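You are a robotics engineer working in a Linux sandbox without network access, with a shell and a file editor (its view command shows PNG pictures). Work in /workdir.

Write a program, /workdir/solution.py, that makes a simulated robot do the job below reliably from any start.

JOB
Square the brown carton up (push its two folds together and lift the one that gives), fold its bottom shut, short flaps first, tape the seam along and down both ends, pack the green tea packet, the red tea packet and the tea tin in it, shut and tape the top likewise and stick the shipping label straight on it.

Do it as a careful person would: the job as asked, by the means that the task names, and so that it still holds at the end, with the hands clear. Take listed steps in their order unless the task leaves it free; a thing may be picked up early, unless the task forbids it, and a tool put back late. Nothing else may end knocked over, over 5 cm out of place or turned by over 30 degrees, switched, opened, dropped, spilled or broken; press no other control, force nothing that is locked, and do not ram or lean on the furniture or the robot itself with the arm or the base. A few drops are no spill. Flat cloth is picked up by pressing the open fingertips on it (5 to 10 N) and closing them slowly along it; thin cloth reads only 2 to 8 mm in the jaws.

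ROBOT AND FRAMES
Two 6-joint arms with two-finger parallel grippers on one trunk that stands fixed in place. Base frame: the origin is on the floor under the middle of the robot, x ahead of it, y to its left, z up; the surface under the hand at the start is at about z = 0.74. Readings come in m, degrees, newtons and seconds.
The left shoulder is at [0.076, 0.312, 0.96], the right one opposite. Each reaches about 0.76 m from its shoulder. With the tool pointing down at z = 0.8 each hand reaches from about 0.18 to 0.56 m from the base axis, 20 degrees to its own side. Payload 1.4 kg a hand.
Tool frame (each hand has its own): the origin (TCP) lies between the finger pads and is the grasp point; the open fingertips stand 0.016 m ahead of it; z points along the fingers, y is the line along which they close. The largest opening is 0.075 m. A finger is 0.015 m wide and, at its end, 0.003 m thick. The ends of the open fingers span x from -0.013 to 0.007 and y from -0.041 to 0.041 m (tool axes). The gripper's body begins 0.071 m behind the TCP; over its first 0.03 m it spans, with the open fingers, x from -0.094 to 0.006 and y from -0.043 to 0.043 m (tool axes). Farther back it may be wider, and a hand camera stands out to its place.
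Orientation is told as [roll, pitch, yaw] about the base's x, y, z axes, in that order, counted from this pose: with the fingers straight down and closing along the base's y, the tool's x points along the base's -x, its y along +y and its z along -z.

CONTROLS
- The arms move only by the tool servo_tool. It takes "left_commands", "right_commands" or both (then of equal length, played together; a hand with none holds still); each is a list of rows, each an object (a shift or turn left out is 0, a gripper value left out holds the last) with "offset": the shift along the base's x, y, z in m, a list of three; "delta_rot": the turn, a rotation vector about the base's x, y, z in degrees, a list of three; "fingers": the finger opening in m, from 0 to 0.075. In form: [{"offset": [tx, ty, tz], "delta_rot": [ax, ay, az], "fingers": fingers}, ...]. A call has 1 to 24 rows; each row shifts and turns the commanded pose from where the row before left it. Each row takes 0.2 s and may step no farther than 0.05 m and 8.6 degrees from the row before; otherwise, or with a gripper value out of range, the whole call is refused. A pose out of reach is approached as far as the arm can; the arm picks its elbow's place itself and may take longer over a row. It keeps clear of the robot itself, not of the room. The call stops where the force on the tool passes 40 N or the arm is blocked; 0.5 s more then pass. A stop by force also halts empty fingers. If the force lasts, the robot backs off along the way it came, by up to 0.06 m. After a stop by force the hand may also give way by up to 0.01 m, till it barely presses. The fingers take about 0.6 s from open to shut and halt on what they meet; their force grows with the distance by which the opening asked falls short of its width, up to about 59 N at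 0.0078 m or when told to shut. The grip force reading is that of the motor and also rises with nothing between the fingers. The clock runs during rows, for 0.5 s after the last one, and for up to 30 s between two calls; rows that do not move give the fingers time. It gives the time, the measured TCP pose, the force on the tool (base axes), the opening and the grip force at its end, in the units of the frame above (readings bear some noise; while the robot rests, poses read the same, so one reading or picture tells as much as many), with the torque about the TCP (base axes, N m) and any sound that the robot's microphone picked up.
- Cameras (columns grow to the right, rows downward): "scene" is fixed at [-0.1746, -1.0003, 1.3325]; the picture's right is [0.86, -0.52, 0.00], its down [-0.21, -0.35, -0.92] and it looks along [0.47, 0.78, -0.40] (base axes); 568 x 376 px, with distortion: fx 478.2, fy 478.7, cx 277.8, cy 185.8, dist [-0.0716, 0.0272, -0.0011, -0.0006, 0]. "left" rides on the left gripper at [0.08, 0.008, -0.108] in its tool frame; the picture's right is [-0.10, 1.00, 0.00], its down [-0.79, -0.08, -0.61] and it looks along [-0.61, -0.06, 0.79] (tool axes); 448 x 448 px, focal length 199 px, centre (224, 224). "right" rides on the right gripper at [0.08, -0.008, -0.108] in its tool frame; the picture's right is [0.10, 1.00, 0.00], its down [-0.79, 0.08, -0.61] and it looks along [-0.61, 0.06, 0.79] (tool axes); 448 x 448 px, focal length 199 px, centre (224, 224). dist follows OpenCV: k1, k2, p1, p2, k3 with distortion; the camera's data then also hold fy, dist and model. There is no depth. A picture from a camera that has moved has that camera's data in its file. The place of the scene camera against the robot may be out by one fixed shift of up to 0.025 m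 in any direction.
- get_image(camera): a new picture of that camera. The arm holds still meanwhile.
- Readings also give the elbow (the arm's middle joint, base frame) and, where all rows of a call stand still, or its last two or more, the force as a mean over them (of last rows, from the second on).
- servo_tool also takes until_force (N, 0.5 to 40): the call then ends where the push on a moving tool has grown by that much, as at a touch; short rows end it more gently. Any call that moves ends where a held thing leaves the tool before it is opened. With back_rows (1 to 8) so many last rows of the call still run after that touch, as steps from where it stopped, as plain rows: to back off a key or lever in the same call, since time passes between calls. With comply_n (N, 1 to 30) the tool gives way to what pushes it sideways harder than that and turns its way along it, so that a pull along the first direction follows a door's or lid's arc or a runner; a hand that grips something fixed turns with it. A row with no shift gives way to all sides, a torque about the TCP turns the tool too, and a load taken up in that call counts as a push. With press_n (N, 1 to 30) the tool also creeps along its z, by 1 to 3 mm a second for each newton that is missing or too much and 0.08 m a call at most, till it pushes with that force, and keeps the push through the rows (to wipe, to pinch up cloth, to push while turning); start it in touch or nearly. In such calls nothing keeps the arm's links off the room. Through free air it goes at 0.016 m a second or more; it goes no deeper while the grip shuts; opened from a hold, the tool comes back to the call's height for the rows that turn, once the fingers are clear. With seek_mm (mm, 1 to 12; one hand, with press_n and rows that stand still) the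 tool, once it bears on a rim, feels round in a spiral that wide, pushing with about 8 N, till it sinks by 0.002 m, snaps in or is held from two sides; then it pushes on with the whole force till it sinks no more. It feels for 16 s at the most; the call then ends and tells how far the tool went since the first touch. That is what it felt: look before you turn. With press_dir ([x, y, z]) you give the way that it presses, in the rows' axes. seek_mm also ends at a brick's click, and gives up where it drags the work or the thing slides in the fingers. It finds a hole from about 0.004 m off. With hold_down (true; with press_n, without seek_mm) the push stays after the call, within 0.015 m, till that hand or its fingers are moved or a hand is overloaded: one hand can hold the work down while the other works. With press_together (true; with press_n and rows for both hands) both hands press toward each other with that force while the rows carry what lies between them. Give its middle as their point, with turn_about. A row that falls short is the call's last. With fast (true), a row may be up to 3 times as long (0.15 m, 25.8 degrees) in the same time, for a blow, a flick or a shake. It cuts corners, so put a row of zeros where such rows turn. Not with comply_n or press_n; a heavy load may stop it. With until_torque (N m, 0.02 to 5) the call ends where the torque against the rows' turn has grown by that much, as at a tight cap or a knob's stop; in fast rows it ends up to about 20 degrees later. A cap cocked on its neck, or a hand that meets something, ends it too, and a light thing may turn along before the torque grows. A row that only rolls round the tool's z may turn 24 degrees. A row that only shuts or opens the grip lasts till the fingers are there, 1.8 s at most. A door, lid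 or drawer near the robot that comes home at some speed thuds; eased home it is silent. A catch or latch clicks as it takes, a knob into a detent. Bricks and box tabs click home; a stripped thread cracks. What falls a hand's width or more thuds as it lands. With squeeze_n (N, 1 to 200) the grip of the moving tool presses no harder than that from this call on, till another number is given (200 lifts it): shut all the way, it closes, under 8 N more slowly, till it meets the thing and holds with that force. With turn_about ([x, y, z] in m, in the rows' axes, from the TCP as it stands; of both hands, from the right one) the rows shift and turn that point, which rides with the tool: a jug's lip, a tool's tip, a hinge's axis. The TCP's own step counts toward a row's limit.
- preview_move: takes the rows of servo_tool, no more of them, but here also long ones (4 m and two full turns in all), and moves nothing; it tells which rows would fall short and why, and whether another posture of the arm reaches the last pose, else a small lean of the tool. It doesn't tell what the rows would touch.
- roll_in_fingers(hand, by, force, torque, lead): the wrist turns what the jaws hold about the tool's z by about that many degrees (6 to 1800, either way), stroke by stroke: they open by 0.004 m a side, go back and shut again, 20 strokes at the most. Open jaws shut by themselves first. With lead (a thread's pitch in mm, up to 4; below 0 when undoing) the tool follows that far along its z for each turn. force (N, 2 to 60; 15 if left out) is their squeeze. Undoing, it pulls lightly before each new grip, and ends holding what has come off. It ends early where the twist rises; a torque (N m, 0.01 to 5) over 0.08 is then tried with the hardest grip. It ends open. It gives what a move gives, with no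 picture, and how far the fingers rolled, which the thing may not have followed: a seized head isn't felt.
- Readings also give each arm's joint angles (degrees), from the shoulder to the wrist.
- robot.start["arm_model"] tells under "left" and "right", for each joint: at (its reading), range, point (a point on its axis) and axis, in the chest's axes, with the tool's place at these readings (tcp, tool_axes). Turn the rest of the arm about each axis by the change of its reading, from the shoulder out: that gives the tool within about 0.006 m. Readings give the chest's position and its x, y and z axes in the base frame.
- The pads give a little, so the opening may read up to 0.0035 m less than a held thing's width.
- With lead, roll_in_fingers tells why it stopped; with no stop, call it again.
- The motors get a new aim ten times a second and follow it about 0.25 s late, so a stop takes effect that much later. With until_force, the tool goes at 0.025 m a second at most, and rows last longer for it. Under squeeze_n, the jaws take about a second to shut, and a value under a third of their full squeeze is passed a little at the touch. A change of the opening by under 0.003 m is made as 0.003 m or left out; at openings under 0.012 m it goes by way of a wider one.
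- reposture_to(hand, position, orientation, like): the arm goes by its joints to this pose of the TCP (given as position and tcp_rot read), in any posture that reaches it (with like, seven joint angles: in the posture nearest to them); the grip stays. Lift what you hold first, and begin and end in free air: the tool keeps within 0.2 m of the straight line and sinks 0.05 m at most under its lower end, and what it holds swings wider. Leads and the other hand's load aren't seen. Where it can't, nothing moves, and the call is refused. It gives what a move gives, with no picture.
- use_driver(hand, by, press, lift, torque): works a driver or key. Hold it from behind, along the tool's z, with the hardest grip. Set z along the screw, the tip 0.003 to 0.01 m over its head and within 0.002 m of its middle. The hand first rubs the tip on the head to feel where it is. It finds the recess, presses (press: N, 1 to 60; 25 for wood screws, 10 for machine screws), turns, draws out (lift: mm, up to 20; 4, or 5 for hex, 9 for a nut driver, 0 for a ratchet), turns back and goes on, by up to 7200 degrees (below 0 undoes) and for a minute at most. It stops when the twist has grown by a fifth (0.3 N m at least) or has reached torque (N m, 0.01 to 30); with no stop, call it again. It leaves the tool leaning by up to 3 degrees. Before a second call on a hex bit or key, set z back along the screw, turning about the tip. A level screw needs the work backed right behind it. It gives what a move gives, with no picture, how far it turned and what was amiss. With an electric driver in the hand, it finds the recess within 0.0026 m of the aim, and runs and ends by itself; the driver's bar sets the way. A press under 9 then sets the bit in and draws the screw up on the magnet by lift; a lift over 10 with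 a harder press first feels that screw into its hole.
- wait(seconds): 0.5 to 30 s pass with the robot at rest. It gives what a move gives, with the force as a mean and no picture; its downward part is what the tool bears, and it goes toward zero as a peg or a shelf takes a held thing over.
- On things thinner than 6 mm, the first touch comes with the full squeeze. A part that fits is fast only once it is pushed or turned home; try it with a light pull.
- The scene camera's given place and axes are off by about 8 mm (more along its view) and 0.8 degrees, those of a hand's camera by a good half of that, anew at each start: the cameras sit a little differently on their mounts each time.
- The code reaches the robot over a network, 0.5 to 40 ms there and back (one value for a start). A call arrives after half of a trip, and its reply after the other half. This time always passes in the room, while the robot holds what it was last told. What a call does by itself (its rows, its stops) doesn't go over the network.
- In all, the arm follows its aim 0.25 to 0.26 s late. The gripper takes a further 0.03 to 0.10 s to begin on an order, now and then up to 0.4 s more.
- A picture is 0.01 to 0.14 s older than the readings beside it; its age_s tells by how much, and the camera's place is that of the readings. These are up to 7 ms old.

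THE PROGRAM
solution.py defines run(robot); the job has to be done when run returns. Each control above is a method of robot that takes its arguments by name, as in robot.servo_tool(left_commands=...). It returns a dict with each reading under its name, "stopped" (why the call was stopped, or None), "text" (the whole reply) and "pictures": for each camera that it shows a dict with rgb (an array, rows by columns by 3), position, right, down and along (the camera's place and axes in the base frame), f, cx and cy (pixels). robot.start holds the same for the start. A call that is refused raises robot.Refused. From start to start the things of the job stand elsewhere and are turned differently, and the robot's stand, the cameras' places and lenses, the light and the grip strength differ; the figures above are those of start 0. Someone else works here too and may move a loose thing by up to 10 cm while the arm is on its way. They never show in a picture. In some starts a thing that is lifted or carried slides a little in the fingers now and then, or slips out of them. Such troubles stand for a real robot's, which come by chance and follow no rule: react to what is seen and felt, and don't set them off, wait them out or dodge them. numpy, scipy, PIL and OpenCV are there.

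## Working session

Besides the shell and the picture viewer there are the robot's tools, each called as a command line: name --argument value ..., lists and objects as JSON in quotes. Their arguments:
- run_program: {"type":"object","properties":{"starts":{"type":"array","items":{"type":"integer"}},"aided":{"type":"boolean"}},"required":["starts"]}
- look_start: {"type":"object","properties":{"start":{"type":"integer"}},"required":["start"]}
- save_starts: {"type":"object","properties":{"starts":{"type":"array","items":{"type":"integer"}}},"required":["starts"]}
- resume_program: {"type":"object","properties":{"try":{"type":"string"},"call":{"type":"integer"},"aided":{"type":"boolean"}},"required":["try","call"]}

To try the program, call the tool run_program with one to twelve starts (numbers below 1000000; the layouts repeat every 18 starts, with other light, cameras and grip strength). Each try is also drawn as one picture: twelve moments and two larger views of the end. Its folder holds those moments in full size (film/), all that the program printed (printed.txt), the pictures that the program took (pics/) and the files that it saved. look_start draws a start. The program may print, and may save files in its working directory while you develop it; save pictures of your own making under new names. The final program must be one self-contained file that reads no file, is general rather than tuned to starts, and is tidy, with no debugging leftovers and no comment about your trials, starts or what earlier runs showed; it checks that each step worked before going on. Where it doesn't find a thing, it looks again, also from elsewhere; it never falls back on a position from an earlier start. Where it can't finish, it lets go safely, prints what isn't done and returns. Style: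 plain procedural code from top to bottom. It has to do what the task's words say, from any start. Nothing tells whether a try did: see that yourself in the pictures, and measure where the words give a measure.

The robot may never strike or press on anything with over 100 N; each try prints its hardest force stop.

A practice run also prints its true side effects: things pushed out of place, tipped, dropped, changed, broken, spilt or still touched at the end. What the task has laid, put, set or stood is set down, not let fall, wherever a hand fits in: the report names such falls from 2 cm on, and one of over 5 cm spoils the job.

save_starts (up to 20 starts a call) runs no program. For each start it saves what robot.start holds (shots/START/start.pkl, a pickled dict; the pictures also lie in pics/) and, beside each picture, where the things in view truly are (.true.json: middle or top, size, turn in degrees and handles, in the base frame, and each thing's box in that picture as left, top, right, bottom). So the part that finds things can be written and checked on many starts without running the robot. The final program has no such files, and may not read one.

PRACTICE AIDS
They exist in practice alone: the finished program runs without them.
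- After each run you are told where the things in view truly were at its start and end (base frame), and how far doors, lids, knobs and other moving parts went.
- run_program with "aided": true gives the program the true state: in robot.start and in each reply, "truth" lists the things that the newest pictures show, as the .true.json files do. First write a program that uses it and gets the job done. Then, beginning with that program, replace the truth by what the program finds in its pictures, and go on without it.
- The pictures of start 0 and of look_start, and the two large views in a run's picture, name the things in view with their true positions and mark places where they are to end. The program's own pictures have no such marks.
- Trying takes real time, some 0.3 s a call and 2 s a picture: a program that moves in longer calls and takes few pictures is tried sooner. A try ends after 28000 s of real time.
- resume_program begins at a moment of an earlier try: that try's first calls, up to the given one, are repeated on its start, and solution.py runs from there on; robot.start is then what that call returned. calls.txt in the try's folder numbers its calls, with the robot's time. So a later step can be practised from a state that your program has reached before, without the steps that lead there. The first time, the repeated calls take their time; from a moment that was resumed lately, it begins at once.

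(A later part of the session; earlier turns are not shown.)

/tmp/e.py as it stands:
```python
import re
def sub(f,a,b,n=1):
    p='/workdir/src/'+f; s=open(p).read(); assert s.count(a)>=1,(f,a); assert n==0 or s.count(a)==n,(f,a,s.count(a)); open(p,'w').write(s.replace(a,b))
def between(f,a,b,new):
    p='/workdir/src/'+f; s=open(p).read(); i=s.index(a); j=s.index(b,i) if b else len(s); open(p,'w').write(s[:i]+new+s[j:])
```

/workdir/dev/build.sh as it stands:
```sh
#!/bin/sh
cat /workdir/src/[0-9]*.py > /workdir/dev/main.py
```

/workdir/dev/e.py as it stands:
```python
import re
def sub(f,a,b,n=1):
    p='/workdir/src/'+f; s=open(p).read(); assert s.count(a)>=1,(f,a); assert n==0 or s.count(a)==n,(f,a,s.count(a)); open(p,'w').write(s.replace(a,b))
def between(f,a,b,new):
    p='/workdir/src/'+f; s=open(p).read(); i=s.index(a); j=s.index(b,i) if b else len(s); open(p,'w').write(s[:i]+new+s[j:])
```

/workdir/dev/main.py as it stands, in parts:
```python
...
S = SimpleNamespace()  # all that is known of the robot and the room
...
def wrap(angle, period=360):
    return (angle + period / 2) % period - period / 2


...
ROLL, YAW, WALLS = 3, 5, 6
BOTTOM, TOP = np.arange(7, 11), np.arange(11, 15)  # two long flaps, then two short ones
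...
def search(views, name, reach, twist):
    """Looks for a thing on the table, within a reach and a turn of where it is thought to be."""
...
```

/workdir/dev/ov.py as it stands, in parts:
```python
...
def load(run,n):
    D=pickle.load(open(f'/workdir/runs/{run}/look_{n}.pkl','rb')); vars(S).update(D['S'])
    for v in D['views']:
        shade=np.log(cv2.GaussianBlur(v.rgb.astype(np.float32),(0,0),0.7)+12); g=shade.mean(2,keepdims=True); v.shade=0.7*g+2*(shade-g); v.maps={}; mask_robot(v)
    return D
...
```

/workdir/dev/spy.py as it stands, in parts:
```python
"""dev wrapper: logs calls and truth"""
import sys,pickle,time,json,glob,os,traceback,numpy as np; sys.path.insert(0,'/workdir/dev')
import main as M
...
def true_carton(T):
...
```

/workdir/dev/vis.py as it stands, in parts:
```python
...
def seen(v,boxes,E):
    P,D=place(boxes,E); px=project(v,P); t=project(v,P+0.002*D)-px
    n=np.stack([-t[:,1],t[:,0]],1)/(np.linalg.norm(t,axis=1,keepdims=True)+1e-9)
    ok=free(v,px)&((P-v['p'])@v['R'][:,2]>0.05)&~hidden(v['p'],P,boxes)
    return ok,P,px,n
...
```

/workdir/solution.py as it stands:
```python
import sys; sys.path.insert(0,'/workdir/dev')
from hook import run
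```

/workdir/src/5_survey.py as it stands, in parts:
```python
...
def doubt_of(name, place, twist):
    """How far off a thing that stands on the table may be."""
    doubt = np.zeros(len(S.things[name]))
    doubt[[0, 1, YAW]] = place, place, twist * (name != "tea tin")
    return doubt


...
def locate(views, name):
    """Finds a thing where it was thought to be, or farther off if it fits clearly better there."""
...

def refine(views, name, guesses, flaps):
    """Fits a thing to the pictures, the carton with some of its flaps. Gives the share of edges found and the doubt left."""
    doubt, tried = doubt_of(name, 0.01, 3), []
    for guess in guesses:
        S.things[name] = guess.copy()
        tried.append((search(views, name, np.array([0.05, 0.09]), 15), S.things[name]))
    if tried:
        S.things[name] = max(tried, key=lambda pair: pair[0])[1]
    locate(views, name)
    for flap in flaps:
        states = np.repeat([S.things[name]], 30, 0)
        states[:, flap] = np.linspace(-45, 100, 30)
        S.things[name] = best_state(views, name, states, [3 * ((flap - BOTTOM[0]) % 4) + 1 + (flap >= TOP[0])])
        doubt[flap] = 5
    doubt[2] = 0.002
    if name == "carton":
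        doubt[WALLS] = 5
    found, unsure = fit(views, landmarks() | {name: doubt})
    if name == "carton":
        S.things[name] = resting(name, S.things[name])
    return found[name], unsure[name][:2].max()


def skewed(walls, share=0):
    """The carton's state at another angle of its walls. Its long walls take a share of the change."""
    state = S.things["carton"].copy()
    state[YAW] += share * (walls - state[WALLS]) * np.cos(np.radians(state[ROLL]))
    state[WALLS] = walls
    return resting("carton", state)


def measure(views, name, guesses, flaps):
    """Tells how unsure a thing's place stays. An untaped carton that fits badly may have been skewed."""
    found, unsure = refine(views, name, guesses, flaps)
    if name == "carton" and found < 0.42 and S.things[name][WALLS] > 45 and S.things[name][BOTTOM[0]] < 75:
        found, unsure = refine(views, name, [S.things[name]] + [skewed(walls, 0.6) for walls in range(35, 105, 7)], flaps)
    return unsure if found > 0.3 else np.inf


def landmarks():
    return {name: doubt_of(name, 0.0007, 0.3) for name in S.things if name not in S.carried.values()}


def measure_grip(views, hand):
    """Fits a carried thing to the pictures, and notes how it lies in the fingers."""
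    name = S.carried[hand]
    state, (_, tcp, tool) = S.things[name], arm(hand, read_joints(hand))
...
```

View /workdir/pics/a.png

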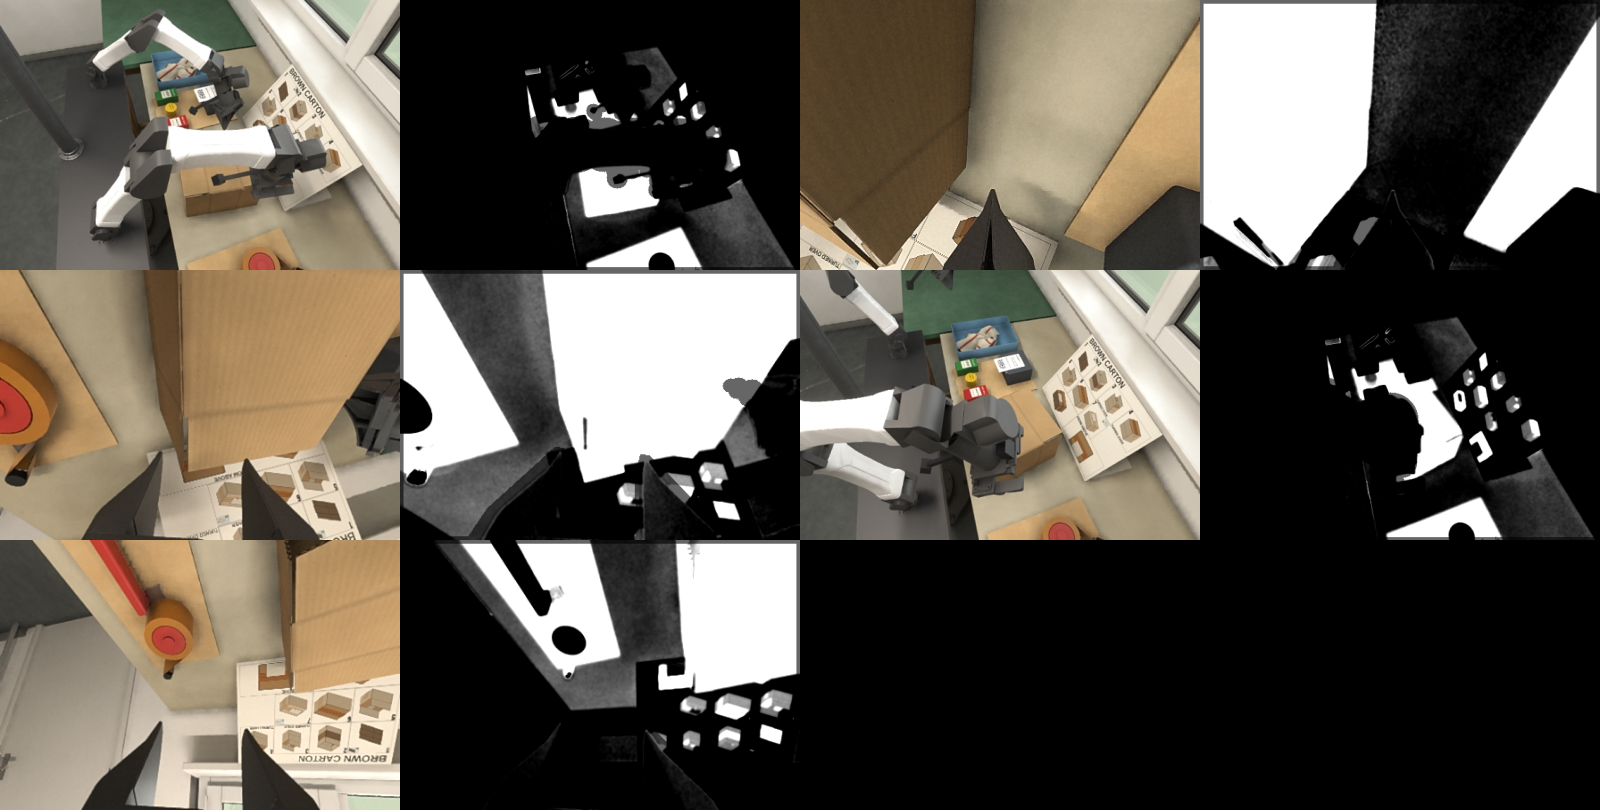

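```bash
cd /workdir; cat > /tmp/p.py <<'E'
import sys; sys.path.insert(0,'/workdir/dev')
from e import *
between('5_survey.py','def refine(','    for flap in flaps:','''def refine(views, name, start, guesses, flaps, wide=True):
    """Fits a thing to the pictures, the carton with some of its flaps.

    Gives the share of its edges that was found, the doubt that is left, and its state."""
    doubt, tried = doubt_of(name, 0.01, 3), []
    for guess in guesses:
        S.things[name] = guess.copy()
        tried.append((search(views, name, np.array([0.05, 0.09] if wide else [0.015, 0.045]), 15), S.things[name]))
    S.things[name] = max(tried, key=lambda pair: pair[0])[1] if tried else start.copy()
    if wide:
        locate(views, name)
    else:
        search(views, name, 0.015, 5 * (name != "tea tin"))
''')
sub('5_survey.py','    return found[name], unsure[name][:2].max()\n','    return found[name], unsure[name][:2].max(), S.things[name].copy()\n')
between('5_survey.py','def measure(views','def landmarks','''def measure(views, name, guesses, flaps):
    """Finds the state of a thing at which most of its edges are seen. Tells how unsure its place stays."""
    before = S.things[name].copy()
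    fits = [refine(views, name, before, guesses, flaps)]
    if np.linalg.norm(S.things[name][:2] - before[:2]) > 0.04:  # a thing that is half hidden may seem to fit elsewhere
        fits.append(refine(views, name, before, guesses, flaps, wide=False))
    found, unsure, state = max(fits, key=lambda result: result[0])
    S.things[name] = state.copy()
    if name == "carton" and found < 0.42 and state[WALLS] > 45 and state[BOTTOM[0]] < 75:  # without tape it is easily skewed
        fits.append(refine(views, name, state, [state] + [skewed(walls, 0.6) for walls in range(35, 105, 7)], flaps))
    found, unsure, S.things[name] = max(fits, key=lambda result: result[0])
    return unsure if found > 0.3 else np.inf


''')
E
python /tmp/p.py; grep -n "refine(" src/*.py dev/spy.py; sh dev/build.sh; sed -n '/^def refine/,/^def landmarks/p' src/5_survey.py; cat dev/spy.py | head -80
```

```text
src/5_survey.py:124:def refine(views, name, start, guesses, flaps, wide=True):
src/5_survey.py:162:    fits = [refine(views, name, before, guesses, flaps)]
src/5_survey.py:164:        fits.append(refine(views, name, before, guesses, flaps, wide=False))
src/5_survey.py:168:        fits.append(refine(views, name, state, [state] + [skewed(walls, 0.6) for walls in range(35, 105, 7)], flaps))
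def refine(views, name, start, guesses, flaps, wide=True):
    """Fits a thing to the pictures, the carton with some of its flaps.

    Gives the share of its edges that was found, the doubt that is left, and its state."""
    doubt, tried = doubt_of(name, 0.01, 3), []
    for guess in guesses:
        S.things[name] = guess.copy()
        tried.append((search(views, name, np.array([0.05, 0.09] if wide else [0.015, 0.045]), 15), S.things[name]))
    S.things[name] = max(tried, key=lambda pair: pair[0])[1] if tried else start.copy()
    if wide:
        locate(views, name)
    else:
        search(views, name, 0.015, 5 * (name != "tea tin"))
    for flap in flaps:
        states = np.repeat([S.things[name]], 30, 0)
        states[:, flap] = np.linspace(-45, 100, 30)
        S.things[name] = best_state(views, name, states, [3 * ((flap - BOTTOM[0]) % 4) + 1 + (flap >= TOP[0])])
        doubt[flap] = 5
    doubt[2] = 0.002
    if name == "carton":
        doubt[WALLS] = 5
    found, unsure = fit(views, landmarks() | {name: doubt})
    if name == "carton":
        S.things[name] = resting(name, S.things[name])
    return found[name], unsure[name][:2].max(), S.things[name].copy()


def skewed(walls, share=0):
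    """The carton's state at another angle of its walls. Its long walls take a share of the change."""
    state = S.things["carton"].copy()
    state[YAW] += share * (walls - state[WALLS]) * np.cos(np.radians(state[ROLL]))
    state[WALLS] = walls
    return resting("carton", state)


def measure(views, name, guesses, flaps):
    """Finds the state of a thing at which most of its edges are seen. Tells how unsure its place stays."""
    before = S.things[name].copy()
    fits = [refine(views, name, before, guesses, flaps)]
    if np.linalg.norm(S.things[name][:2] - before[:2]) > 0.04:  # a thing that is half hidden may seem to fit elsewhere
        fits.append(refine(views, name, before, guesses, flaps, wide=False))
    found, unsure, state = max(fits, key=lambda result: result[0])
    S.things[name] = state.copy()
    if name == "carton" and found < 0.42 and state[WALLS] > 45 and state[BOTTOM[0]] < 75:  # without tape it is easily skewed
        fits.append(refine(views, name, state, [state] + [skewed(walls, 0.6) for walls in range(35, 105, 7)], flaps))
    found, unsure, S.things[name] = max(fits, key=lambda result: result[0])
    return unsure if found > 0.3 else np.inf


def landmarks():
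"""dev wrapper: logs calls and truth"""
import sys,pickle,time,json,glob,os,traceback,numpy as np; sys.path.insert(0,'/workdir/dev')
import main as M
from main import *
np.set_printoptions(precision=4,suppress=True,linewidth=220)
def body_points(th):
    t=np.radians(th); d=0.15*np.array([-np.cos(t),np.sin(t),0]); A=np.array([.105,0,0]); B=-A; U=np.array([0,0,1.])
    mids=dict(front=0*A,right=B+d/2,back=d,left=A+d/2); out={}
    nrm=dict(front=-Y,back=Y,right=np.array([-np.sin(t),-np.cos(t),0]),left=np.array([np.sin(t),np.cos(t),0]))
    for k,m in mids.items():
        out[(k+' wall' if k!='front' else 'brown carton','centre')]=m+0.0017*nrm[k]
        hz=0.0505 if k in('front','back') else 0.047
        out[(k+' top flap','pivot')]=m+0.0017*nrm[k]+hz*U; out[(k+' bottom flap','pivot')]=m+0.0017*nrm[k]-hz*U
    out[('right wall','pivot')]=B; out[('back wall','pivot')]=B+d; out[('left wall','pivot')]=A+d
    return out
def true_carton(T):
    try:
        th=T['left wall']['now'] if 'left wall' in T else T['right wall']['now'] if 'right wall' in T else 180-T['back wall']['now']
        B=body_points(th); ks=[k for k in B if k[0] in T]
        P=np.array([B[k] for k in ks]); Q=np.array([T[k[0]][k[1]] for k in ks])
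        R=Rotation.align_vectors(Q-Q.mean(0),P-P.mean(0))[0].as_matrix(); o=Q.mean(0)-R@P.mean(0)
        c=o+R@(B[('back wall','centre')]-[0,0.0017,0])/2
        fl=[T.get(f'{w} {e} flap',{}).get('now',np.nan) for e in ('bottom','top') for w in ('front','back','left','right')]
        return np.r_[c,Rotation.from_matrix(R).as_euler('xyz',degrees=True),th,fl]
    except Exception as e: return None
def fmt(s):
    if s is None: return '?'
    o='(%.0f %.0f %.0f) r%.0f p%.0f y%.1f'%(*(np.array(s[:3])*1000),s[3]%360 if s[3]%360<350 else s[3]%360-360,s[4],s[5])
    if len(s)>6: o+=' w%.1f ['%s[6]+' '.join('%.0f'%x for x in s[7:11])+'|'+' '.join('%.0f'%x for x in s[11:])+']'
    return o
NAMES={'tape gun':'red tape gun','label':'shipping label','feeder':'shipping label'}
class Spy:
    def __init__(s,robot):
        s.r=robot; s.start=robot.start; s.Refused=robot.Refused; s.truth={}; s.packets=[]; s.all={}; s.n=0; s.t=robot.start.get('t',0)
        s.f=open('notes.txt','w',buffering=1); s.g=open('log.txt','w',buffering=1); s.take(robot.start)
    def take(s,r):
        if r.get('truth'):
            s.truth={t['name'].replace('brown carton ',''):t for t in r['truth']}; s.all.update(s.truth); s.packets=[t for t in r['truth'] if t['name']=='tea packet']
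        if 't' in r: s.t=r['t']
        return r
    def note(s,*a): print(f'[{s.n} {s.t:.0f}s]',*a,file=s.f); print(f'[{s.n} {s.t:.0f}s] ##',*a,file=s.g)
    def true(s,name):
        if name=='carton': return fmt(true_carton(s.truth))
        t=s.truth.get(NAMES.get(name,name))
        if 'packet' in name and s.packets: t=min(s.packets,key=lambda t:np.linalg.norm(np.array(t['centre'])-S.things[name][:3]))
        if not t: return '?'
        return '(%.0f %.0f %.0f) y%s t%s'%(*(np.array(t['centre'])*1000),t.get('yaw'),t.get('tilt'))+(' h%s'%(np.array(t['handles'][0])*1000).round() if t.get('handles') else '')
    def __getattr__(s,k):
        def call(**kw):
            r=s.take(getattr(s.r,k)(**kw)); s.n+=1
            if r.get('stopped') and 'until_force' not in kw: s.note('  STOP',r['stopped'][:110])
            if 'out of reach' in r.get('text',''): s.note('  SHORT',[l for l in r['text'].split('\n') if 'out of reach' in l][0].replace('out of reach, approached as far as the arm can','')[:130])
            if r.get('heard'): s.note('  HEARD',str(r['heard'])[:80])
            try:
                if k!='get_image':
                    old=S.reply; S.reply=r; fr=[f.name for f in traceback.extract_stack() if f.filename.endswith('main.py')]
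                    o=[]
                    for h in SIDES:
                        if h+'_commands' in kw:
                            p,R=where(h); o.append('%s e=%s/%.0f F=%s g%.0f'%(h[0],((p-S.aim[h].point)*1000).round().astype(int),np.linalg.norm(turn_between(R,S.aim[h].axes)),np.round(r[h+'_contact_force']).astype(int),r[h+'_finger_gap']*1000))
                    S.reply=old
                    print(f'[{s.n} {s.t:.0f}s]','/'.join(x for x in fr if x not in ('do','play','send','run'))[-34:],*o,s.true('carton'),*[s.true(n) for n in S.carried.values()],file=s.g)
                else: print(f'[{s.n}] pic',kw['camera'],file=s.g)
            except Exception as e: print('log?',repr(e),file=s.g)
            return r
        return call
    def save(s,k):
        D={a:b for a,b in vars(S).items() if a not in('robot','reply','views')}
        pickle.dump(dict(S=D,k=k,n=s.n,all=s.all,p=np.r_[S.reply['left_position'],S.reply['right_position']]),open(f'state_{s.t:.1f}_{s.n}_{k}.pkl','wb'))
def wrap_fn(name,after):
    f=getattr(M,name)
    def g(*a,**k):
        t=time.process_time(); r=f(*a,**k); after(r,time.process_time()-t,*a,**k); return r
    setattr(M,name,g)
def slim(v): return SimpleNamespace(**{k:x for k,x in vars(v).items() if k not in('shade','maps','free','lens')},lens={k:x for k,x in v.lens.items() if k!='rgb'})
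def instrument(spy):
    f=M.measure
    def keep(views,*a,**k):
        pickle.dump(dict(S={a:b for a,b in vars(S).items() if a not in('robot','reply','views')},views=[slim(v) for v in views],a=a,k=k,truth=spy.truth),open(f'look_{spy.n}.pkl','wb'))
        return f(views,*a,**k)
```

```bash
cd /workdir; cat > dev/jl.py <<'E'
import sys,glob,re; sys.path.insert(0,'/workdir/dev')
from ov import *
part=int(sys.argv[1]); k=0
for run in sorted(glob.glob('/workdir/runs/076_start*'))[part::2]:
    for f in sorted(glob.glob(run+'/look_*.pkl'),key=lambda f:int(re.findall(r'look_(\d+)',f)[0])):
        D=pickle.load(open(f,'rb'))
        if D['a'][0]!='carton': continue
        T=spy.true_carton(D['truth'])
        if T is None: continue
        if np.linalg.norm(T[:2]-D['S']['things']['carton'][:2])>0.042 or f.endswith(('88/look_137.pkl',)):
            n=re.findall(r'look_(\d+)',f)[0]; r=run.split('/')[-1]
            if r.endswith('88') and 140<int(n)<208: continue
            D=load(r,n); b=S.things['carton'].copy(); u=measure(D['views'],*D['a']); s=S.things['carton']
            print(r,n,'prior',((b-T)[:2]*1000).round(),'now',((s-T)[:2]*1000).round(),'yaw %.1f walls %.1f'%(wrap(s[5]-T[5]),s[6]-T[6]),'unsure %.1f'%(u*1000),flush=True)
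E
(timeout 250 python dev/jl.py 0 > /tmp/j0 2>&1 & timeout 250 python dev/jl.py 1 > /tmp/j1 2>&1; wait); cat /tmp/j0 /tmp/j1 | cut -c1-150
```

```text
076_start77 167 prior [43.  2.] now [5. 8.] yaw 0.3 walls -3.3 unsure 0.7
076_start82 820 prior [-16. -99.] now [-9. -2.] yaw -0.6 walls 0.2 unsure 0.5
076_start88 137 prior [-11.  12.] now [-6. 24.] yaw 0.4 walls -19.1 unsure 0.8
076_start88 208 prior [62. 13.] now [-12.  -3.] yaw -0.1 walls -0.6 unsure 0.5
076_start81 952 prior [ -16. -106.] now [11.  1.] yaw -0.5 walls -0.0 unsure 0.7
076_start83 372 prior [-32.  33.] now [-12.  -6.] yaw -0.0 walls 0.7 unsure 1.1
```

```bash
cd /workdir; cat > /tmp/p.py <<'E'
import sys; sys.path.insert(0,'/workdir/dev')
from e import *
between('5_survey.py','def refine(','    for flap in flaps:','''def likeliest(views, name, guesses, reach):
    """The states that the pictures bear out best within a reach of some guesses, the best one first."""
    tried = []
    for guess in guesses:
        S.things[name] = guess.copy()
        tried.append((search(views, name, np.array(reach), 15 * (name != "tea tin")), S.things[name]))
    tried.sort(key=lambda pair: -pair[0])
    return [state for score, state in tried[:4] if score > tried[0][0] - 0.25]


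def refine(views, name, state, flaps, far=True):
    """Fits a thing to the pictures, the carton with some of its flaps.

    Gives the share of its edges that was found, the doubt that is left, and its state."""
    doubt, S.things[name] = doubt_of(name, 0.01, 3), state.copy()
    if far:
        locate(views, name)
''')
between('5_survey.py','def measure(views','def landmarks','''def measure(views, name, guesses, flaps):
    """Finds the state of a thing at which most of its edges are seen. Tells how unsure its place stays."""
    before = S.things[name].copy()
    fits = [refine(views, name, likeliest(views, name, guesses, (0.05, 0.09))[0] if guesses else before, flaps)]
    if np.linalg.norm(S.things[name][:2] - before[:2]) > 0.04 or (guesses and fits[0][0] < 0.42):
        # A thing that is half hidden may seem to fit elsewhere, or in another shape.
        fits += [refine(views, name, state, flaps, False) for state in likeliest(views, name, guesses or [before], (0.012, 0.035))]
    found, unsure, state = max(fits, key=lambda result: result[0])
    S.things[name] = state.copy()
    if name == "carton" and found < 0.42 and state[WALLS] > 45 and state[BOTTOM[0]] < 75:
        # Without tape the carton is easily skewed.
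        guesses = [state] + [skewed(walls, 0.6) for walls in range(35, 105, 7)]
        fits.append(refine(views, name, likeliest(views, name, guesses, (0.05, 0.09))[0], flaps))
    found, unsure, S.things[name] = max(fits, key=lambda result: result[0])
    return unsure if found > 0.3 else np.inf


''')
E
python /tmp/p.py; sh dev/build.sh; grep -n "look(" src/*.py | grep -v "def look" | grep "\[" ; sed -i 's/>0.042 or f.endswith/>0.042 or (len(D["a"][1]) and len(sys.argv)>2) or f.endswith/' dev/jl.py
(timeout 280 python dev/jl.py 0 g > /tmp/j0 2>&1 & timeout 280 python dev/jl.py 1 g > /tmp/j1 2>&1; wait); cat /tmp/j0 /tmp/j1 | cut -c5-150
```

```text
src/6_square.py:164:    look("carton", [lying(angle) for angle in range(2, 125, 8)])
src/7_fold.py:50:        look("carton", [placed(state, state[YAW], angle) for angle in (latest, latest - 90)])
src/7_fold.py:140:    look("carton", [with_flaps(flaps, expected * folded)], flaps)
src/7_fold.py:215:        look("carton", flaps=upper_flaps()[:2])
src/8a_tape.py:249:        look("carton", flaps=upper_flaps()[:2])
start74 48 prior [ 5. -3.] now [ 5. -6.] yaw -0.6 walls -0.2 unsure 0.6
start74 128 prior [  2. -14.] now [ 4. -3.] yaw -0.2 walls -0.2 unsure 0.5
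start74 168 prior [-1. 12.] now [ 5. -5.] yaw -0.7 walls -0.6 unsure 0.6
start74 172 prior [ 5. -5.] now [ 5. -4.] yaw -1.0 walls -0.0 unsure 0.6
start74 196 prior [26. -1.] now [ 7. -2.] yaw -0.5 walls -0.2 unsure 0.6
start74 276 prior [ 5. -3.] now [ 6. -5.] yaw -0.7 walls 0.1 unsure 0.8
start74 327 prior [ 6. -4.] now [ 8. -3.] yaw -0.6 walls 0.9 unsure 0.8
start74 470 prior [ 5. -5.] now [ 6. -4.] yaw -0.7 walls 0.3 unsure 0.4
start74 495 prior [ 5. -1.] now [ 5. -5.] yaw -0.5 walls -0.0 unsure 0.5
start74 519 prior [10. -4.] now [ 5. -6.] yaw -0.8 walls -0.3 unsure 0.5
start74 723 prior [ 6. -3.] now [ 6. -4.] yaw -0.6 walls -0.2 unsure 0.7
start74 774 prior [ 6. -3.] now [ 6. -4.] yaw -0.9 walls -0.5 unsure 0.8
start77 49 prior [2. 2.] now [5. 2.] yaw 0.5 walls 0.5 unsure 0.7
start77 99 prior [-0. -8.] now [2. 2.] yaw 0.2 walls -0.2 unsure 0.6
start77 139 prior [-4. 11.] now [2. 2.] yaw -0.3 walls -0.0 unsure 0.7
start77 143 prior [2. 2.] now [1. 3.] yaw -0.2 walls 0.3 unsure 0.7
start77 167 prior [43.  2.] now [4. 8.] yaw 0.4 walls -3.4 unsure 0.7
start77 247 prior [4. 2.] now [3. 1.] yaw -0.0 walls 0.2 unsure 0.9
start77 298 prior [3. 3.] now [4. 3.] yaw -0.2 walls -0.2 unsure 0.9
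start77 438 prior [2. 1.] now [2. 1.] yaw 0.1 walls -0.5 unsure 0.5
start77 463 prior [4. 4.] now [1. 1.] yaw -0.9 walls -0.1 unsure 0.6
start77 486 prior [-18.   0.] now [3. 1.] yaw -0.2 walls 0.2 unsure 0.5
start82 48 prior [-12.  -3.] now [-12.  -5.] yaw -0.4 walls -0.2 unsure 0.5
start82 98 prior [-14. -12.] now [-10.  -3.] yaw -0.6 walls 0.6 unsure 0.5
start82 138 prior [-17.   6.] now [-11.  -2.] yaw -0.6 walls -1.3 unsure 0.6
start82 142 prior [-11.  -2.] now [-11.  -4.] yaw -0.6 walls 0.1 unsure 0.6
start82 166 prior [-8. -1.] now [-10.  -6.] yaw -0.4 walls 2.4 unsure 0.6
start82 198 prior [-10.  -3.] now [-11.  -5.] yaw -0.6 walls -0.2 unsure 0.9
start82 246 prior [-12.  -4.] now [-10.  -3.] yaw -1.2 walls 0.1 unsure 0.9
start82 389 prior [-12.  -2.] now [-12.  -2.] yaw -0.7 walls 0.2 unsure 0.4
start82 414 prior [-15.  -2.] now [-13.  -3.] yaw -0.4 walls -0.0 unsure 0.5
start82 436 prior [-19.  -4.] now [-12.  -3.] yaw -0.7 walls -0.2 unsure 0.5
start82 655 prior [-12.  -3.] now [-12.  -5.] yaw -0.6 walls -0.2 unsure 0.8
start82 706 prior [-12.  -3.] now [-13.  -5.] yaw -0.7 walls -0.9 unsure 0.8
start82 820 prior [-16. -99.] now [-9. -2.] yaw -0.6 walls 0.2 unsure 0.5
start84 48 prior [-6.  5.] now [-7.  6.] yaw 0.4 walls 0.1 unsure 0.6
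start84 98 prior [-9. -5.] now [-6.  5.] yaw 0.7 walls 0.0 unsure 0.5
start84 138 prior [-10.  17.] now [-7.  1.] yaw 0.5 walls 4.1 unsure 0.7
start84 142 prior [-7.  1.] now [-6.  4.] yaw 0.6 walls 2.1 unsure 0.7
start84 166 prior [4. 5.] now [-6.  5.] yaw 0.9 walls -0.3 unsure 0.5
start84 224 prior [-6.  5.] now [-6.  4.] yaw 0.5 walls 0.2 unsure 0.8
start84 275 prior [-5.  4.] now [-5.  5.] yaw 0.4 walls -0.7 unsure 1.0
start84 420 prior [-6.  5.] now [-6.  5.] yaw 0.4 walls 0.1 unsure 0.4
start84 445 prior [-7.  6.] now [-5.  7.] yaw 0.4 walls -0.4 unsure 0.6
start84 469 prior [-2.  5.] now [-5.  4.] yaw 0.6 walls -0.7 unsure 0.5
start84 668 prior [-5.  4.] now [-6.  4.] yaw 0.2 walls -0.2 unsure 0.7
start84 719 prior [-4.  3.] now [-6.  3.] yaw -0.3 walls -0.3 unsure 0.9
start86 49 prior [-2. -0.] now [ 1. -1.] yaw 0.1 walls -0.2 unsure 0.5
start86 99 prior [ -5. -11.] now [-0. -0.] yaw 0.6 walls -0.1 unsure 0.5
start86 139 prior [-6. 13.] now [0. 1.] yaw 0.5 walls -2.1 unsure 0.6
start86 143 prior [0. 1.] now [1. 1.] yaw 0.5 walls -1.7 unsure 0.6
start86 167 prior [2. 1.] now [-1. -1.] yaw 0.5 walls -0.4 unsure 0.5
start86 199 prior [-1. -1.] now [-1. -2.] yaw 0.3 walls -0.0 unsure 0.8
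start86 250 prior [-2. -1.] now [ 0. -2.] yaw -0.2 walls 0.3 unsure 0.9
start86 421 prior [ 1. -2.] now [ 0. -2.] yaw 0.5 walls 0.1 unsure 0.4
start86 446 prior [-4. -1.] now [ 1. -2.] yaw 0.6 walls 0.9 unsure 0.5
start86 470 prior [ 2. -0.] now [ 1. -2.] yaw 0.1 walls -0.1 unsure 0.5
start86 683 prior [-1. -3.] now [-1. -4.] yaw 0.0 walls -0.2 unsure 0.7
start86 734 prior [-2. -2.] now [ 1. -2.] yaw 0.6 walls -0.6 unsure 0.9
start88 48 prior [-13.  -2.] now [-12.  -2.] yaw -0.1 walls 0.2 unsure 0.6
start88 97 prior [-14. -12.] now [-9. -3.] yaw 0.1 walls 0.2 unsure 0.6
start88 137 prior [-11.  12.] now [-12.  -3.] yaw -0.2 walls -0.2 unsure 0.7
start88 208 prior [62. 13.] now [-12.  -3.] yaw -0.1 walls -0.6 unsure 0.5
start88 232 prior [-16.  -0.] now [-10.  -2.] yaw 0.4 walls -0.4 unsure 0.5
start88 262 prior [-12.  -2.] now [-11.  -5.] yaw -0.2 walls 0.0 unsure 0.7
start88 313 prior [-11.  -5.] now [-11.  -4.] yaw 0.0 walls 0.2 unsure 0.7
start88 455 prior [-10.  -3.] now [-10.  -3.] yaw 0.2 walls 0.1 unsure 0.4
start88 480 prior [-10.  -1.] now [-11.  -3.] yaw -0.8 walls 0.2 unsure 0.6
start88 504 prior [-11.  -1.] now [-9. -2.] yaw 0.3 walls 0.3 unsure 0.5
start88 703 prior [-10.  -2.] now [-11.  -3.] yaw -0.0 walls -0.1 unsure 0.7
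start88 754 prior [-11.  -3.] now [-10.  -4.] yaw 0.1 walls -0.1 unsure 0.8
start76 48 prior [ 3. -1.] now [ 2. -1.] yaw 0.1 walls 0.1 unsure 0.6
start76 131 prior [ 1. -8.] now [ 4. -2.] yaw 0.8 walls -0.1 unsure 0.5
start76 136 prior [ 4. -2.] now [ 7. -1.] yaw 0.2 walls -0.1 unsure 0.5
start76 217 prior [  4. -11.] now [ 4. -2.] yaw 0.6 walls 0.1 unsure 0.6
start76 258 prior [-5.  7.] now [ 3. -1.] yaw -0.0 walls 0.0 unsure 0.6
start76 262 prior [ 3. -1.] now [ 4. -0.] yaw -0.0 walls 0.2 unsure 0.6
start76 287 prior [-17.   5.] now [ 4. -4.] yaw -0.1 walls -2.9 unsure 0.6
start76 367 prior [ 4. -1.] now [ 5. -1.] yaw 0.3 walls 0.3 unsure 0.5
start76 418 prior [ 3. -2.] now [ 5. -1.] yaw 0.2 walls 0.0 unsure 0.7
start81 48 prior [9. 0.] now [11.  1.] yaw -0.3 walls 1.1 unsure 0.7
start81 98 prior [ 6. -7.] now [9. 0.] yaw 0.1 walls -0.5 unsure 0.6
start81 138 prior [10. 14.] now [11.  1.] yaw -0.2 walls 0.6 unsure 0.7
start81 142 prior [11.  1.] now [9. 1.] yaw -0.2 walls 0.9 unsure 0.7
start81 166 prior [14.  3.] now [9. 0.] yaw -0.1 walls -0.2 unsure 0.6
start81 197 prior [8. 2.] now [11.  1.] yaw -0.5 walls -0.0 unsure 0.6
start81 236 prior [-1.  2.] now [10.  0.] yaw -0.0 walls 0.4 unsure 0.9
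start81 290 prior [ 9. -1.] now [11.  0.] yaw -0.7 walls -1.0 unsure 0.9
start81 434 prior [10.  1.] now [11.  1.] yaw 0.4 walls -0.1 unsure 0.5
start81 459 prior [11.  2.] now [9. 1.] yaw 0.7 walls -0.1 unsure 0.7
start81 483 prior [16.  3.] now [10.  0.] yaw -0.1 walls 0.8 unsure 0.6
start81 783 prior [9. 1.] now [10.  1.] yaw -0.4 walls 0.0 unsure 0.7
start81 834 prior [11. -0.] now [11. -0.] yaw -0.2 walls 0.5 unsure 0.9
start81 952 prior [ -16. -106.] now [11.  1.] yaw -0.5 walls -0.0 unsure 0.7
start83 49 prior [-11.  -1.] now [-10.  -2.] yaw -0.1 walls -0.2 unsure 0.6
start83 99 prior [-15. -11.] now [-9. -3.] yaw 1.6 walls -0.1 unsure 0.6
start83 139 prior [-14.  13.] now [-9.  3.] yaw 0.3 walls -4.3 unsure 0.7
start83 143 prior [-9.  3.] now [-10.   3.] yaw 0.3 walls -4.3 unsure 0.7
start83 167 prior [-8.  1.] now [-11.  -3.] yaw 0.3 walls 0.4 unsure 0.5
start83 199 prior [-10.  -2.] now [-10.  -2.] yaw 0.3 walls -0.0 unsure 0.9
start83 250 prior [-12.  -3.] now [-9. -1.] yaw -0.1 walls 1.4 unsure 1.0
start83 372 prior [-32.  33.] now [-11.  -6.] yaw -0.1 walls 0.8 unsure 1.1
start85 48 prior [-0. -0.] now [ 0. -1.] yaw -0.6 walls -0.0 unsure 0.5
start85 96 prior [ -3. -13.] now [-0. -1.] yaw -0.5 walls -0.4 unsure 0.5
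start85 136 prior [-2. 13.] now [ 0. -0.] yaw -0.5 walls 0.0 unsure 0.5
start85 140 prior [-0. -0.] now [-0. -1.] yaw -0.4 walls 0.5 unsure 0.5
start85 164 prior [7. 1.] now [ 2. -1.] yaw -0.4 walls 0.7 unsure 0.5
start85 196 prior [-1. -0.] now [ 2. -2.] yaw -0.6 walls 0.2 unsure 0.5
start85 247 prior [-1.  0.] now [ 1. -2.] yaw -0.6 walls 0.1 unsure 0.5
start85 386 prior [ 0. -1.] now [ 1. -0.] yaw -0.6 walls -0.1 unsure 0.4
start85 411 prior [ 2. -2.] now [-1. -1.] yaw -0.3 walls -0.2 unsure 0.5
start85 435 prior [ 3. -1.] now [ 1. -1.] yaw -0.6 walls 0.1 unsure 0.5
start87 48 prior [-6. -2.] now [-7. -3.] yaw 0.3 walls -0.0 unsure 0.6
start87 131 prior [ -9. -14.] now [-5. -1.] yaw 0.4 walls 0.2 unsure 0.5
start87 171 prior [-8. 14.] now [-6. -1.] yaw 0.6 walls -1.8 unsure 0.6
start87 175 prior [-6. -1.] now [-6. -3.] yaw 0.5 walls -0.4 unsure 0.6
start87 197 prior [-0.  2.] now [-6. -3.] yaw 0.8 walls 1.7 unsure 0.5
start87 229 prior [-7. -1.] now [-6. -3.] yaw 0.3 walls 0.2 unsure 0.8
start87 280 prior [-6. -1.] now [-4. -2.] yaw 0.2 walls 0.9 unsure 0.9
start87 429 prior [-7. -1.] now [-7. -1.] yaw -0.1 walls 0.2 unsure 0.4
start87 454 prior [-4.  2.] now [-7. -1.] yaw 0.1 walls -0.6 unsure 0.6
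start87 478 prior [ 1. -0.] now [-8. -4.] yaw -0.4 walls -0.9 unsure 0.6
start87 725 prior [-9. -4.] now [-7. -3.] yaw -0.3 walls -0.1 unsure 0.7
start87 776 prior [-5. -4.] now [-8. -4.] yaw 0.1 walls -0.4 unsure 0.8
start89 48 prior [-5. -1.] now [-5. -1.] yaw -0.3 walls 0.4 unsure 0.6
start89 95 prior [-10.  -8.] now [-5. -2.] yaw -0.4 walls 0.1 unsure 0.5
start89 135 prior [-8.  9.] now [-4. -5.] yaw -0.2 walls 2.7 unsure 0.6
start89 139 prior [-4. -5.] now [-4. -3.] yaw -0.3 walls 0.6 unsure 0.6
start89 163 prior [2. 1.] now [-3. -1.] yaw -0.5 walls -0.1 unsure 0.6
start89 195 prior [-5. -2.] now [-4. -1.] yaw -0.6 walls 0.0 unsure 0.6
start89 235 prior [-14.   1.] now [-2. -0.] yaw -0.8 walls 0.0 unsure 0.5
start89 287 prior [-4.  1.] now [-2. -1.] yaw -0.6 walls -1.5 unsure 0.6
start89 433 prior [-4. -1.] now [-4. -1.] yaw -0.4 walls -0.1 unsure 0.4
start89 458 prior [-5.  1.] now [-4. -2.] yaw -0.3 walls -0.2 unsure 0.6
start89 482 prior [0. 1.] now [-2. -2.] yaw 0.1 walls 0.3 unsure 0.5
start89 681 prior [-2. -1.] now [-3. -1.] yaw -0.5 walls 0.2 unsure 0.6
start89 715 prior [-2. -1.] now [-2. -1.] yaw -0.4 walls 0.1 unsure 0.5
start89 791 prior [-5. -0.] now [-2. -0.] yaw -0.6 walls 0.1 unsure 0.6
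```

```bash
cd /workdir; cp dev/main.py dev/main_079.py; cp dev/wrapper.py solution.py; cat solution.py; sed -n 80,140p dev/spy.py
```

```text
import sys; sys.path.insert(0,'/workdir/dev')
import spy
def run(robot): spy.go(robot)
        return f(views,*a,**k)
    M.measure=keep
    wrap_fn('measure',lambda r,dt,views,name,*a,**k: spy.note('  look',name,'%.1f'%(r*1000),''.join(v.camera[0] for v in views),'%.2f'%S.found if hasattr(S,'found') else '',fmt(S.things[name]),'TRUE',spy.true(name),'cpu%.0f'%dt))
    wrap_fn('adapt',lambda r,dt,*a,**k: spy.note('  adapt %.1f'%r[0],'cpu%.0f'%dt) if r[0]>6 and 'turn_hands' in [f.name for f in traceback.extract_stack()] else None)
    wrap_fn('taped_share',lambda r,dt,*a: spy.note('  taped %.2f'%r))
    wrap_fn('measure_grip',lambda r,dt,views,hand: spy.note('  grip',S.carried[hand],(S.tool[hand][0]*1000).round(),fmt(S.things[S.carried[hand]]),'TRUE',spy.true(S.carried[hand])))
    wrap_fn('fit',lambda r,dt,views,doubts,*a,**k: setattr(S,'found',min(r[0][n] for n in doubts if doubts[n][0]>0.005)) if any(d[0]>0.005 for d in doubts.values()) else None)
def instrument2(spy):
    f=M.trim
    def trim2(hands,*a,**k):
        fr=[x.name for x in traceback.extract_stack()]
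        if 'creep' in fr and 'pack' in fr and 'take' not in fr and lag('right')>0.008:
            spy.note('  LAG',(joints_for('right',*S.aim['right'][:2])[0]-read_joints('right')).round(1),'q',read_joints('right').round(),'T',S.reply['right_wrist_torque'],'F',S.reply['right_contact_force'])
            spy.get_image(camera='scene'); spy.get_image(camera='right')
        return f(hands,*a,**k)
    M.trim=trim2
    wrap_fn('wait',lambda r,dt,s: spy.note('  swung',spy.true('carton')) if 'carry' in [x.name for x in traceback.extract_stack()][-4:] else None)
    wrap_fn('let_go',lambda r,dt,hand,op,state: spy.note('  let go at',fmt(state[:6])))
def go(robot,first=None,last=99):
    spy=Spy(robot); k0=0
    if spy.t>0:
        p=np.r_[robot.start['left_position'],robot.start['right_position']]; best=(9,None,None)
        for f in sorted(glob.glob('/workdir/runs/*/state_*.pkl')):
            if abs(float(os.path.basename(f).split('_')[1])-spy.t)<3:
                D=pickle.load(open(f,'rb')); e=np.abs(D['p']-p).max()
                if e<=best[0]: best=(e,f,D)
        assert best[0]<0.004,best[:2]
        D=best[2]; vars(S).update(D['S']); S.robot,S.reply=spy,robot.start; vars(S).setdefault('taken_from',{}); vars(S).setdefault('taped',False); vars(S).setdefault('slots',[]); k0=D['k']; spy.n=D['n']; spy.all={**D['all'],**spy.all}; spy.note('resumed',best[1])
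    else: begin(spy)
    instrument(spy); instrument2(spy)
    M.print=lambda *a:(spy.note('PRINT',*a),print(*a))
    for k,(name,step) in enumerate(STEPS):
        if k<(k0 if first is None else first) or k>last: continue
        spy.note('=== step',k,name)
        try: ok=do(name,step)
        except Exception: spy.note(traceback.format_exc()); raise
        if not ok: spy.note('FAILED'); break
        S.reply=spy.wait(seconds=0.5); spy.save(k+1)
    spy.get_image(camera='scene'); spy.note('end',spy.true('carton'))
```

run_program --starts '[90,91,93,94,95,96,97,98,99,100,101,103]' --aided true

```text
start 90: the program ran to its end; ended at 1393 s after 933 calls; force stops 0; side effects: none; picture: runs/079_start90/film.png
truly, at the start (base frame, m): brown carton middle [0.43, -0.141, 0.742], turned -91.0 degrees; tea packet middle [0.379, 0.246, 0.768], turned -91.0 degrees; brown carton inside top [0.385, -0.141, 0.818], turned -91.0 degrees; tea packet middle [0.376, 0.084, 0.768], turned -91.0 degrees; tea tin middle [0.378, 0.165, 0.768], turned -91.0 degrees; shipping label middle [0.548, 0.162, 0.823], turned -91.0 degrees; brown carton left bottom flap middle [0.345, -0.11, 0.748], turned to 0.0 degrees (shut 90.0, open 0.0); brown carton front bottom flap middle [0.341, -0.14, 0.742], turned to 0.0 degrees (shut 90.0, open 0.0); brown carton left wall middle [0.43, -0.111, 0.748], turned to 2.0 degrees (shut 90.0, open 0.0); brown carton back bottom flap middle [0.339, -0.29, 0.751], turned to 0.0 degrees (shut 90.0, open 0.0); brown carton left top flap middle [0.515, -0.112, 0.748], turned to 0.0 degrees (shut 90.0, open 0.0); brown carton front top flap middle [0.519, -0.143, 0.742], turned to 0.0 degrees (shut 90.0, open 0.0);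 brown carton back wall middle [0.427, -0.291, 0.751], turned to 178.0 degrees (shut 90.0, open 0.0); brown carton right bottom flap middle [0.342, -0.32, 0.744], turned to -0.0 degrees (shut 90.0, open 0.0); brown carton right wall middle [0.427, -0.321, 0.744], turned to 2.0 degrees (shut 90.0, open 0.0); tea towel middle [0.479, 0.396, 0.768], its own corners [[0.487, 0.495, 0.749], [0.587, 0.453, 0.745], [0.543, 0.396, 0.775], [0.363, 0.404, 0.745]], 17% lying open
truly, at the end (base frame, m): brown carton middle [0.494, -0.173, 0.792], turned -58.0 degrees; shipping label middle [0.45, -0.195, 0.845], turned -147.0 degrees; brown carton back top flap middle [0.398, -0.237, 0.843], turned to 90.2 degrees (shut 90.0, open 0.0); brown carton right top flap middle [0.465, -0.274, 0.839], turned to 90.0 degrees (shut 90.0, open 0.0); brown carton back wall middle [0.365, -0.257, 0.792], turned to 91.6 degrees (shut 90.0, open 0.0); brown carton left top flap middle [0.394, -0.156, 0.839], turned to 90.0 degrees (shut 90.0, open 0.0); brown carton front top flap middle [0.461, -0.193, 0.843], turned to 90.3 degrees (shut 90.0, open 0.0); brown carton right wall middle [0.486, -0.306, 0.792], turned to 88.4 degrees (shut 90.0, open 0.0); tea towel middle [0.479, 0.396, 0.768], its own corners [[0.487, 0.495, 0.749], [0.587, 0.453, 0.745], [0.543, 0.396, 0.775], [0.363, 0.404, 0.745]], 17% lying open; washing tub middle [0.496, 0.415, 0.77], turned -90.0 degrees; brown carton left wall middle [0.373, -0.125, 0.792], turned to 88.4 degrees (shut 90.0, open 0.0); red tape gun middle [0.496, -0.506, 0.777], turned 8.0 degrees; parts board middle [0.501, -0.509, 0.744], turned -81.0 degrees; parts board middle [0.479, 0.163, 0.744], turned -91.0 degrees
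truly, parts that move: brown carton left bottom flap turns from 90 (shut) to 0 (open) degrees: 0 at the start, 0 to 131.6 on the way, 89.7 at the end; brown carton front bottom flap turns from 90 (shut) to 0 (open) degrees: 0 at the start, 0 to 90.5 on the way, 90 at the end; brown carton left wall turns from 90 (shut) to 0 (open) degrees: 2 at the start, 2 to 135.1 on the way, 88.4 at the end; brown carton back bottom flap turns from 90 (shut) to 0 (open) degrees: 0 at the start, -2.9 to 90.3 on the way, 90 at the end; brown carton left top flap turns from 90 (shut) to 0 (open) degrees: 0 at the start, -1.9 to 131 on the way, 90 at the end; brown carton front top flap turns from 90 (shut) to 0 (open) degrees: 0 at the start, -3.4 to 90.3 on the way, 90.3 at the end; brown carton back wall turns from 90 (shut) to 0 (open) degrees: 178 at the start, 45 to 178 on the way, 91.6 at the end; brown carton right bottom flap turns from 90 (shut) to 0 (open) degrees: -0 at the start, -0 to 134 on the way, 89.7 at the end

start 91: the program ran to its end; ended at 1305 s after 875 calls; force stops 1, the hardest at 41 N; side effects: none; picture: runs/079_start91/film.png
truly, at the start (base frame, m): brown carton middle [0.429, -0.195, 0.742], turned -76.0 degrees; tea packet middle [0.346, 0.146, 0.768], turned -90.0 degrees; brown carton inside top [0.386, -0.206, 0.818], turned -76.0 degrees; tea packet middle [0.346, -0.016, 0.768], turned -90.0 degrees; tea tin middle [0.346, 0.065, 0.768], turned -90.0 degrees; shipping label middle [0.516, 0.065, 0.823], turned -90.0 degrees; brown carton left bottom flap middle [0.339, -0.187, 0.748], turned to 0.0 degrees (shut 90.0, open 0.0); brown carton front bottom flap middle [0.343, -0.217, 0.742], turned to 0.1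 degrees (shut 90.0, open 0.0); brown carton left wall middle [0.421, -0.166, 0.748], turned to 2.0 degrees (shut 90.0, open 0.0); brown carton left top flap middle [0.504, -0.145, 0.748], turned to 0.0 degrees (shut 90.0, open 0.0); parts board middle [0.446, 0.065, 0.744], turned -90.0 degrees; brown carton front top flap middle [0.515, -0.173, 0.742], turned to 0.1 degrees (shut 90.0, open 0.0); brown carton back bottom flap middle [0.38, -0.362, 0.751], turned to 0.0 degrees (shut 90.0, open 0.0); brown carton back wall middle [0.466, -0.34, 0.751], turned to 178.0 degrees (shut 90.0, open 0.0); tea towel middle [0.429, 0.296, 0.768], its own corners [[0.437, 0.395, 0.749], [0.537, 0.352, 0.745], [0.493, 0.296, 0.775], [0.313, 0.304, 0.745]], 17% lying open; label feeder middle [0.542, 0.065, 0.785], turned -90.0 degrees
truly, at the end (base frame, m): brown carton middle [0.484, -0.186, 0.792], turned -58.0 degrees; shipping label middle [0.444, -0.216, 0.845], turned -149.0 degrees; brown carton back top flap middle [0.39, -0.253, 0.843], turned to 90.2 degrees (shut 90.0, open 0.0); brown carton right top flap middle [0.456, -0.288, 0.839], turned to 90.0 degrees (shut 90.0, open 0.0); brown carton back wall middle [0.357, -0.273, 0.792], turned to 92.6 degrees (shut 90.0, open 0.0); brown carton front top flap middle [0.452, -0.206, 0.843], turned to 90.3 degrees (shut 90.0, open 0.0); brown carton left top flap middle [0.385, -0.17, 0.839], turned to 90.0 degrees (shut 90.0, open 0.0); brown carton right wall middle [0.478, -0.32, 0.792], turned to 87.4 degrees (shut 90.0, open 0.0); tea towel middle [0.429, 0.296, 0.768], its own corners [[0.437, 0.395, 0.749], [0.537, 0.352, 0.745], [0.493, 0.296, 0.775], [0.313, 0.304, 0.745]], 17% lying open; brown carton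 back bottom flap middle [0.39, -0.253, 0.742], turned to 90.0 degrees (shut 90.0, open 0.0); brown carton left wall middle [0.364, -0.139, 0.792], turned to 87.4 degrees (shut 90.0, open 0.0); washing tub middle [0.446, 0.315, 0.77], turned -90.0 degrees; red tape gun middle [0.422, -0.578, 0.777], turned 9.0 degrees; parts board middle [0.438, -0.597, 0.744], turned -91.0 degrees
truly, parts that move: brown carton left bottom flap turns from 90 (shut) to 0 (open) degrees: 0 at the start, 0 to 132.3 on the way, 89.7 at the end; brown carton front bottom flap turns from 90 (shut) to 0 (open) degrees: 0.1 at the start, -0.4 to 90.4 on the way, 90 at the end; brown carton left wall turns from 90 (shut) to 0 (open) degrees: 2 at the start, 2 to 135.1 on the way, 87.4 at the end; brown carton left top flap turns from 90 (shut) to 0 (open) degrees: 0 at the start, -1.1 to 132 on the way, 90 at the end; brown carton front top flap turns from 90 (shut) to 0 (open) degrees: 0.1 at the start, -3.8 to 90.3 on the way, 90.3 at the end; brown carton back bottom flap turns from 90 (shut) to 0 (open) degrees: 0 at the start, -2.8 to 90.3 on the way, 90 at the end; brown carton back wall turns from 90 (shut) to 0 (open) degrees: 178 at the start, 45 to 178 on the way, 92.6 at the end; brown carton right bottom flap turns from 90 (shut) to 0 (open) degrees: -0 at the start, -0 to 132.9 on the way, 89.7 at the end
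Could not turn the carton upright: the arm was stopped: stopped in row 9 (right hand): the force on the tool passed its limit at 41 N (the readings are from after the stop); the commanded pose is now the measured one.

start 93: the program ran to its end; ended at 1307 s after 863 calls; force stops 0; side effects: none; picture: runs/079_start93/film.png
truly, at the start (base frame, m): brown carton middle [0.398, -0.2, 0.742], turned -82.0 degrees; tea packet middle [0.346, 0.146, 0.768], turned -90.0 degrees; brown carton inside top [0.353, -0.206, 0.818], turned -82.0 degrees; tea packet middle [0.346, -0.016, 0.768], turned -90.0 degrees; tea tin middle [0.346, 0.065, 0.768], turned -90.0 degrees; shipping label middle [0.516, 0.065, 0.823], turned -90.0 degrees; brown carton left bottom flap middle [0.309, -0.182, 0.748], turned to 0.0 degrees (shut 90.0, open 0.0); brown carton front bottom flap middle [0.31, -0.212, 0.742], turned to 0.0 degrees (shut 90.0, open 0.0); brown carton left wall middle [0.393, -0.17, 0.748], turned to 2.0 degrees (shut 90.0, open 0.0); brown carton back bottom flap middle [0.33, -0.361, 0.751], turned to 0.0 degrees (shut 90.0, open 0.0); parts board middle [0.446, 0.065, 0.744], turned -90.0 degrees; brown carton back wall middle [0.418, -0.349, 0.751], turned to 178.0 degrees (shut 90.0, open 0.0); brown carton left top flap middle [0.478, -0.159, 0.748], turned to 0.0 degrees (shut 90.0, open 0.0); tea towel middle [0.429, 0.296, 0.768], its own corners [[0.437, 0.395, 0.749], [0.537, 0.352, 0.745], [0.493, 0.296, 0.775], [0.313, 0.304, 0.745]], 17% lying open; brown carton right bottom flap middle [0.338, -0.39, 0.744], turned to -0.0 degrees (shut 90.0, open 0.0); brown carton front top flap middle [0.486, -0.188, 0.742], turned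 to 0.0 degrees (shut 90.0, open 0.0)
truly, at the end (base frame, m): brown carton middle [0.489, -0.195, 0.792], turned -59.0 degrees; tea packet middle [0.431, -0.171, 0.767], turned 32.0 degrees; shipping label middle [0.45, -0.22, 0.845], turned -150.0 degrees; brown carton back top flap middle [0.39, -0.255, 0.843], turned to 90.2 degrees (shut 90.0, open 0.0); brown carton right top flap middle [0.459, -0.293, 0.839], turned to 90.0 degrees (shut 90.0, open 0.0); brown carton back wall middle [0.357, -0.274, 0.792], turned to 90.1 degrees (shut 90.0, open 0.0); brown carton front top flap middle [0.456, -0.215, 0.843], turned to 90.3 degrees (shut 90.0, open 0.0); brown carton left top flap middle [0.388, -0.176, 0.839], turned to 90.0 degrees (shut 90.0, open 0.0); tea towel middle [0.429, 0.296, 0.768], its own corners [[0.437, 0.395, 0.749], [0.537, 0.352, 0.745], [0.493, 0.296, 0.775], [0.313, 0.304, 0.745]], 17% lying open; brown carton right wall middle [0.478, -0.326, 0.792], turned to 89.9 degrees (shut 90.0, open 0.0); washing tub middle [0.446, 0.315, 0.77], turned -90.0 degrees; brown carton back bottom flap middle [0.39, -0.255, 0.742], turned to 90.0 degrees (shut 90.0, open 0.0); brown carton left wall middle [0.368, -0.143, 0.792], turned to 89.9 degrees (shut 90.0, open 0.0); red tape gun middle [0.419, -0.61, 0.777], turned 7.0 degrees; parts board middle [0.443, -0.609, 0.744], turned -86.0 degrees
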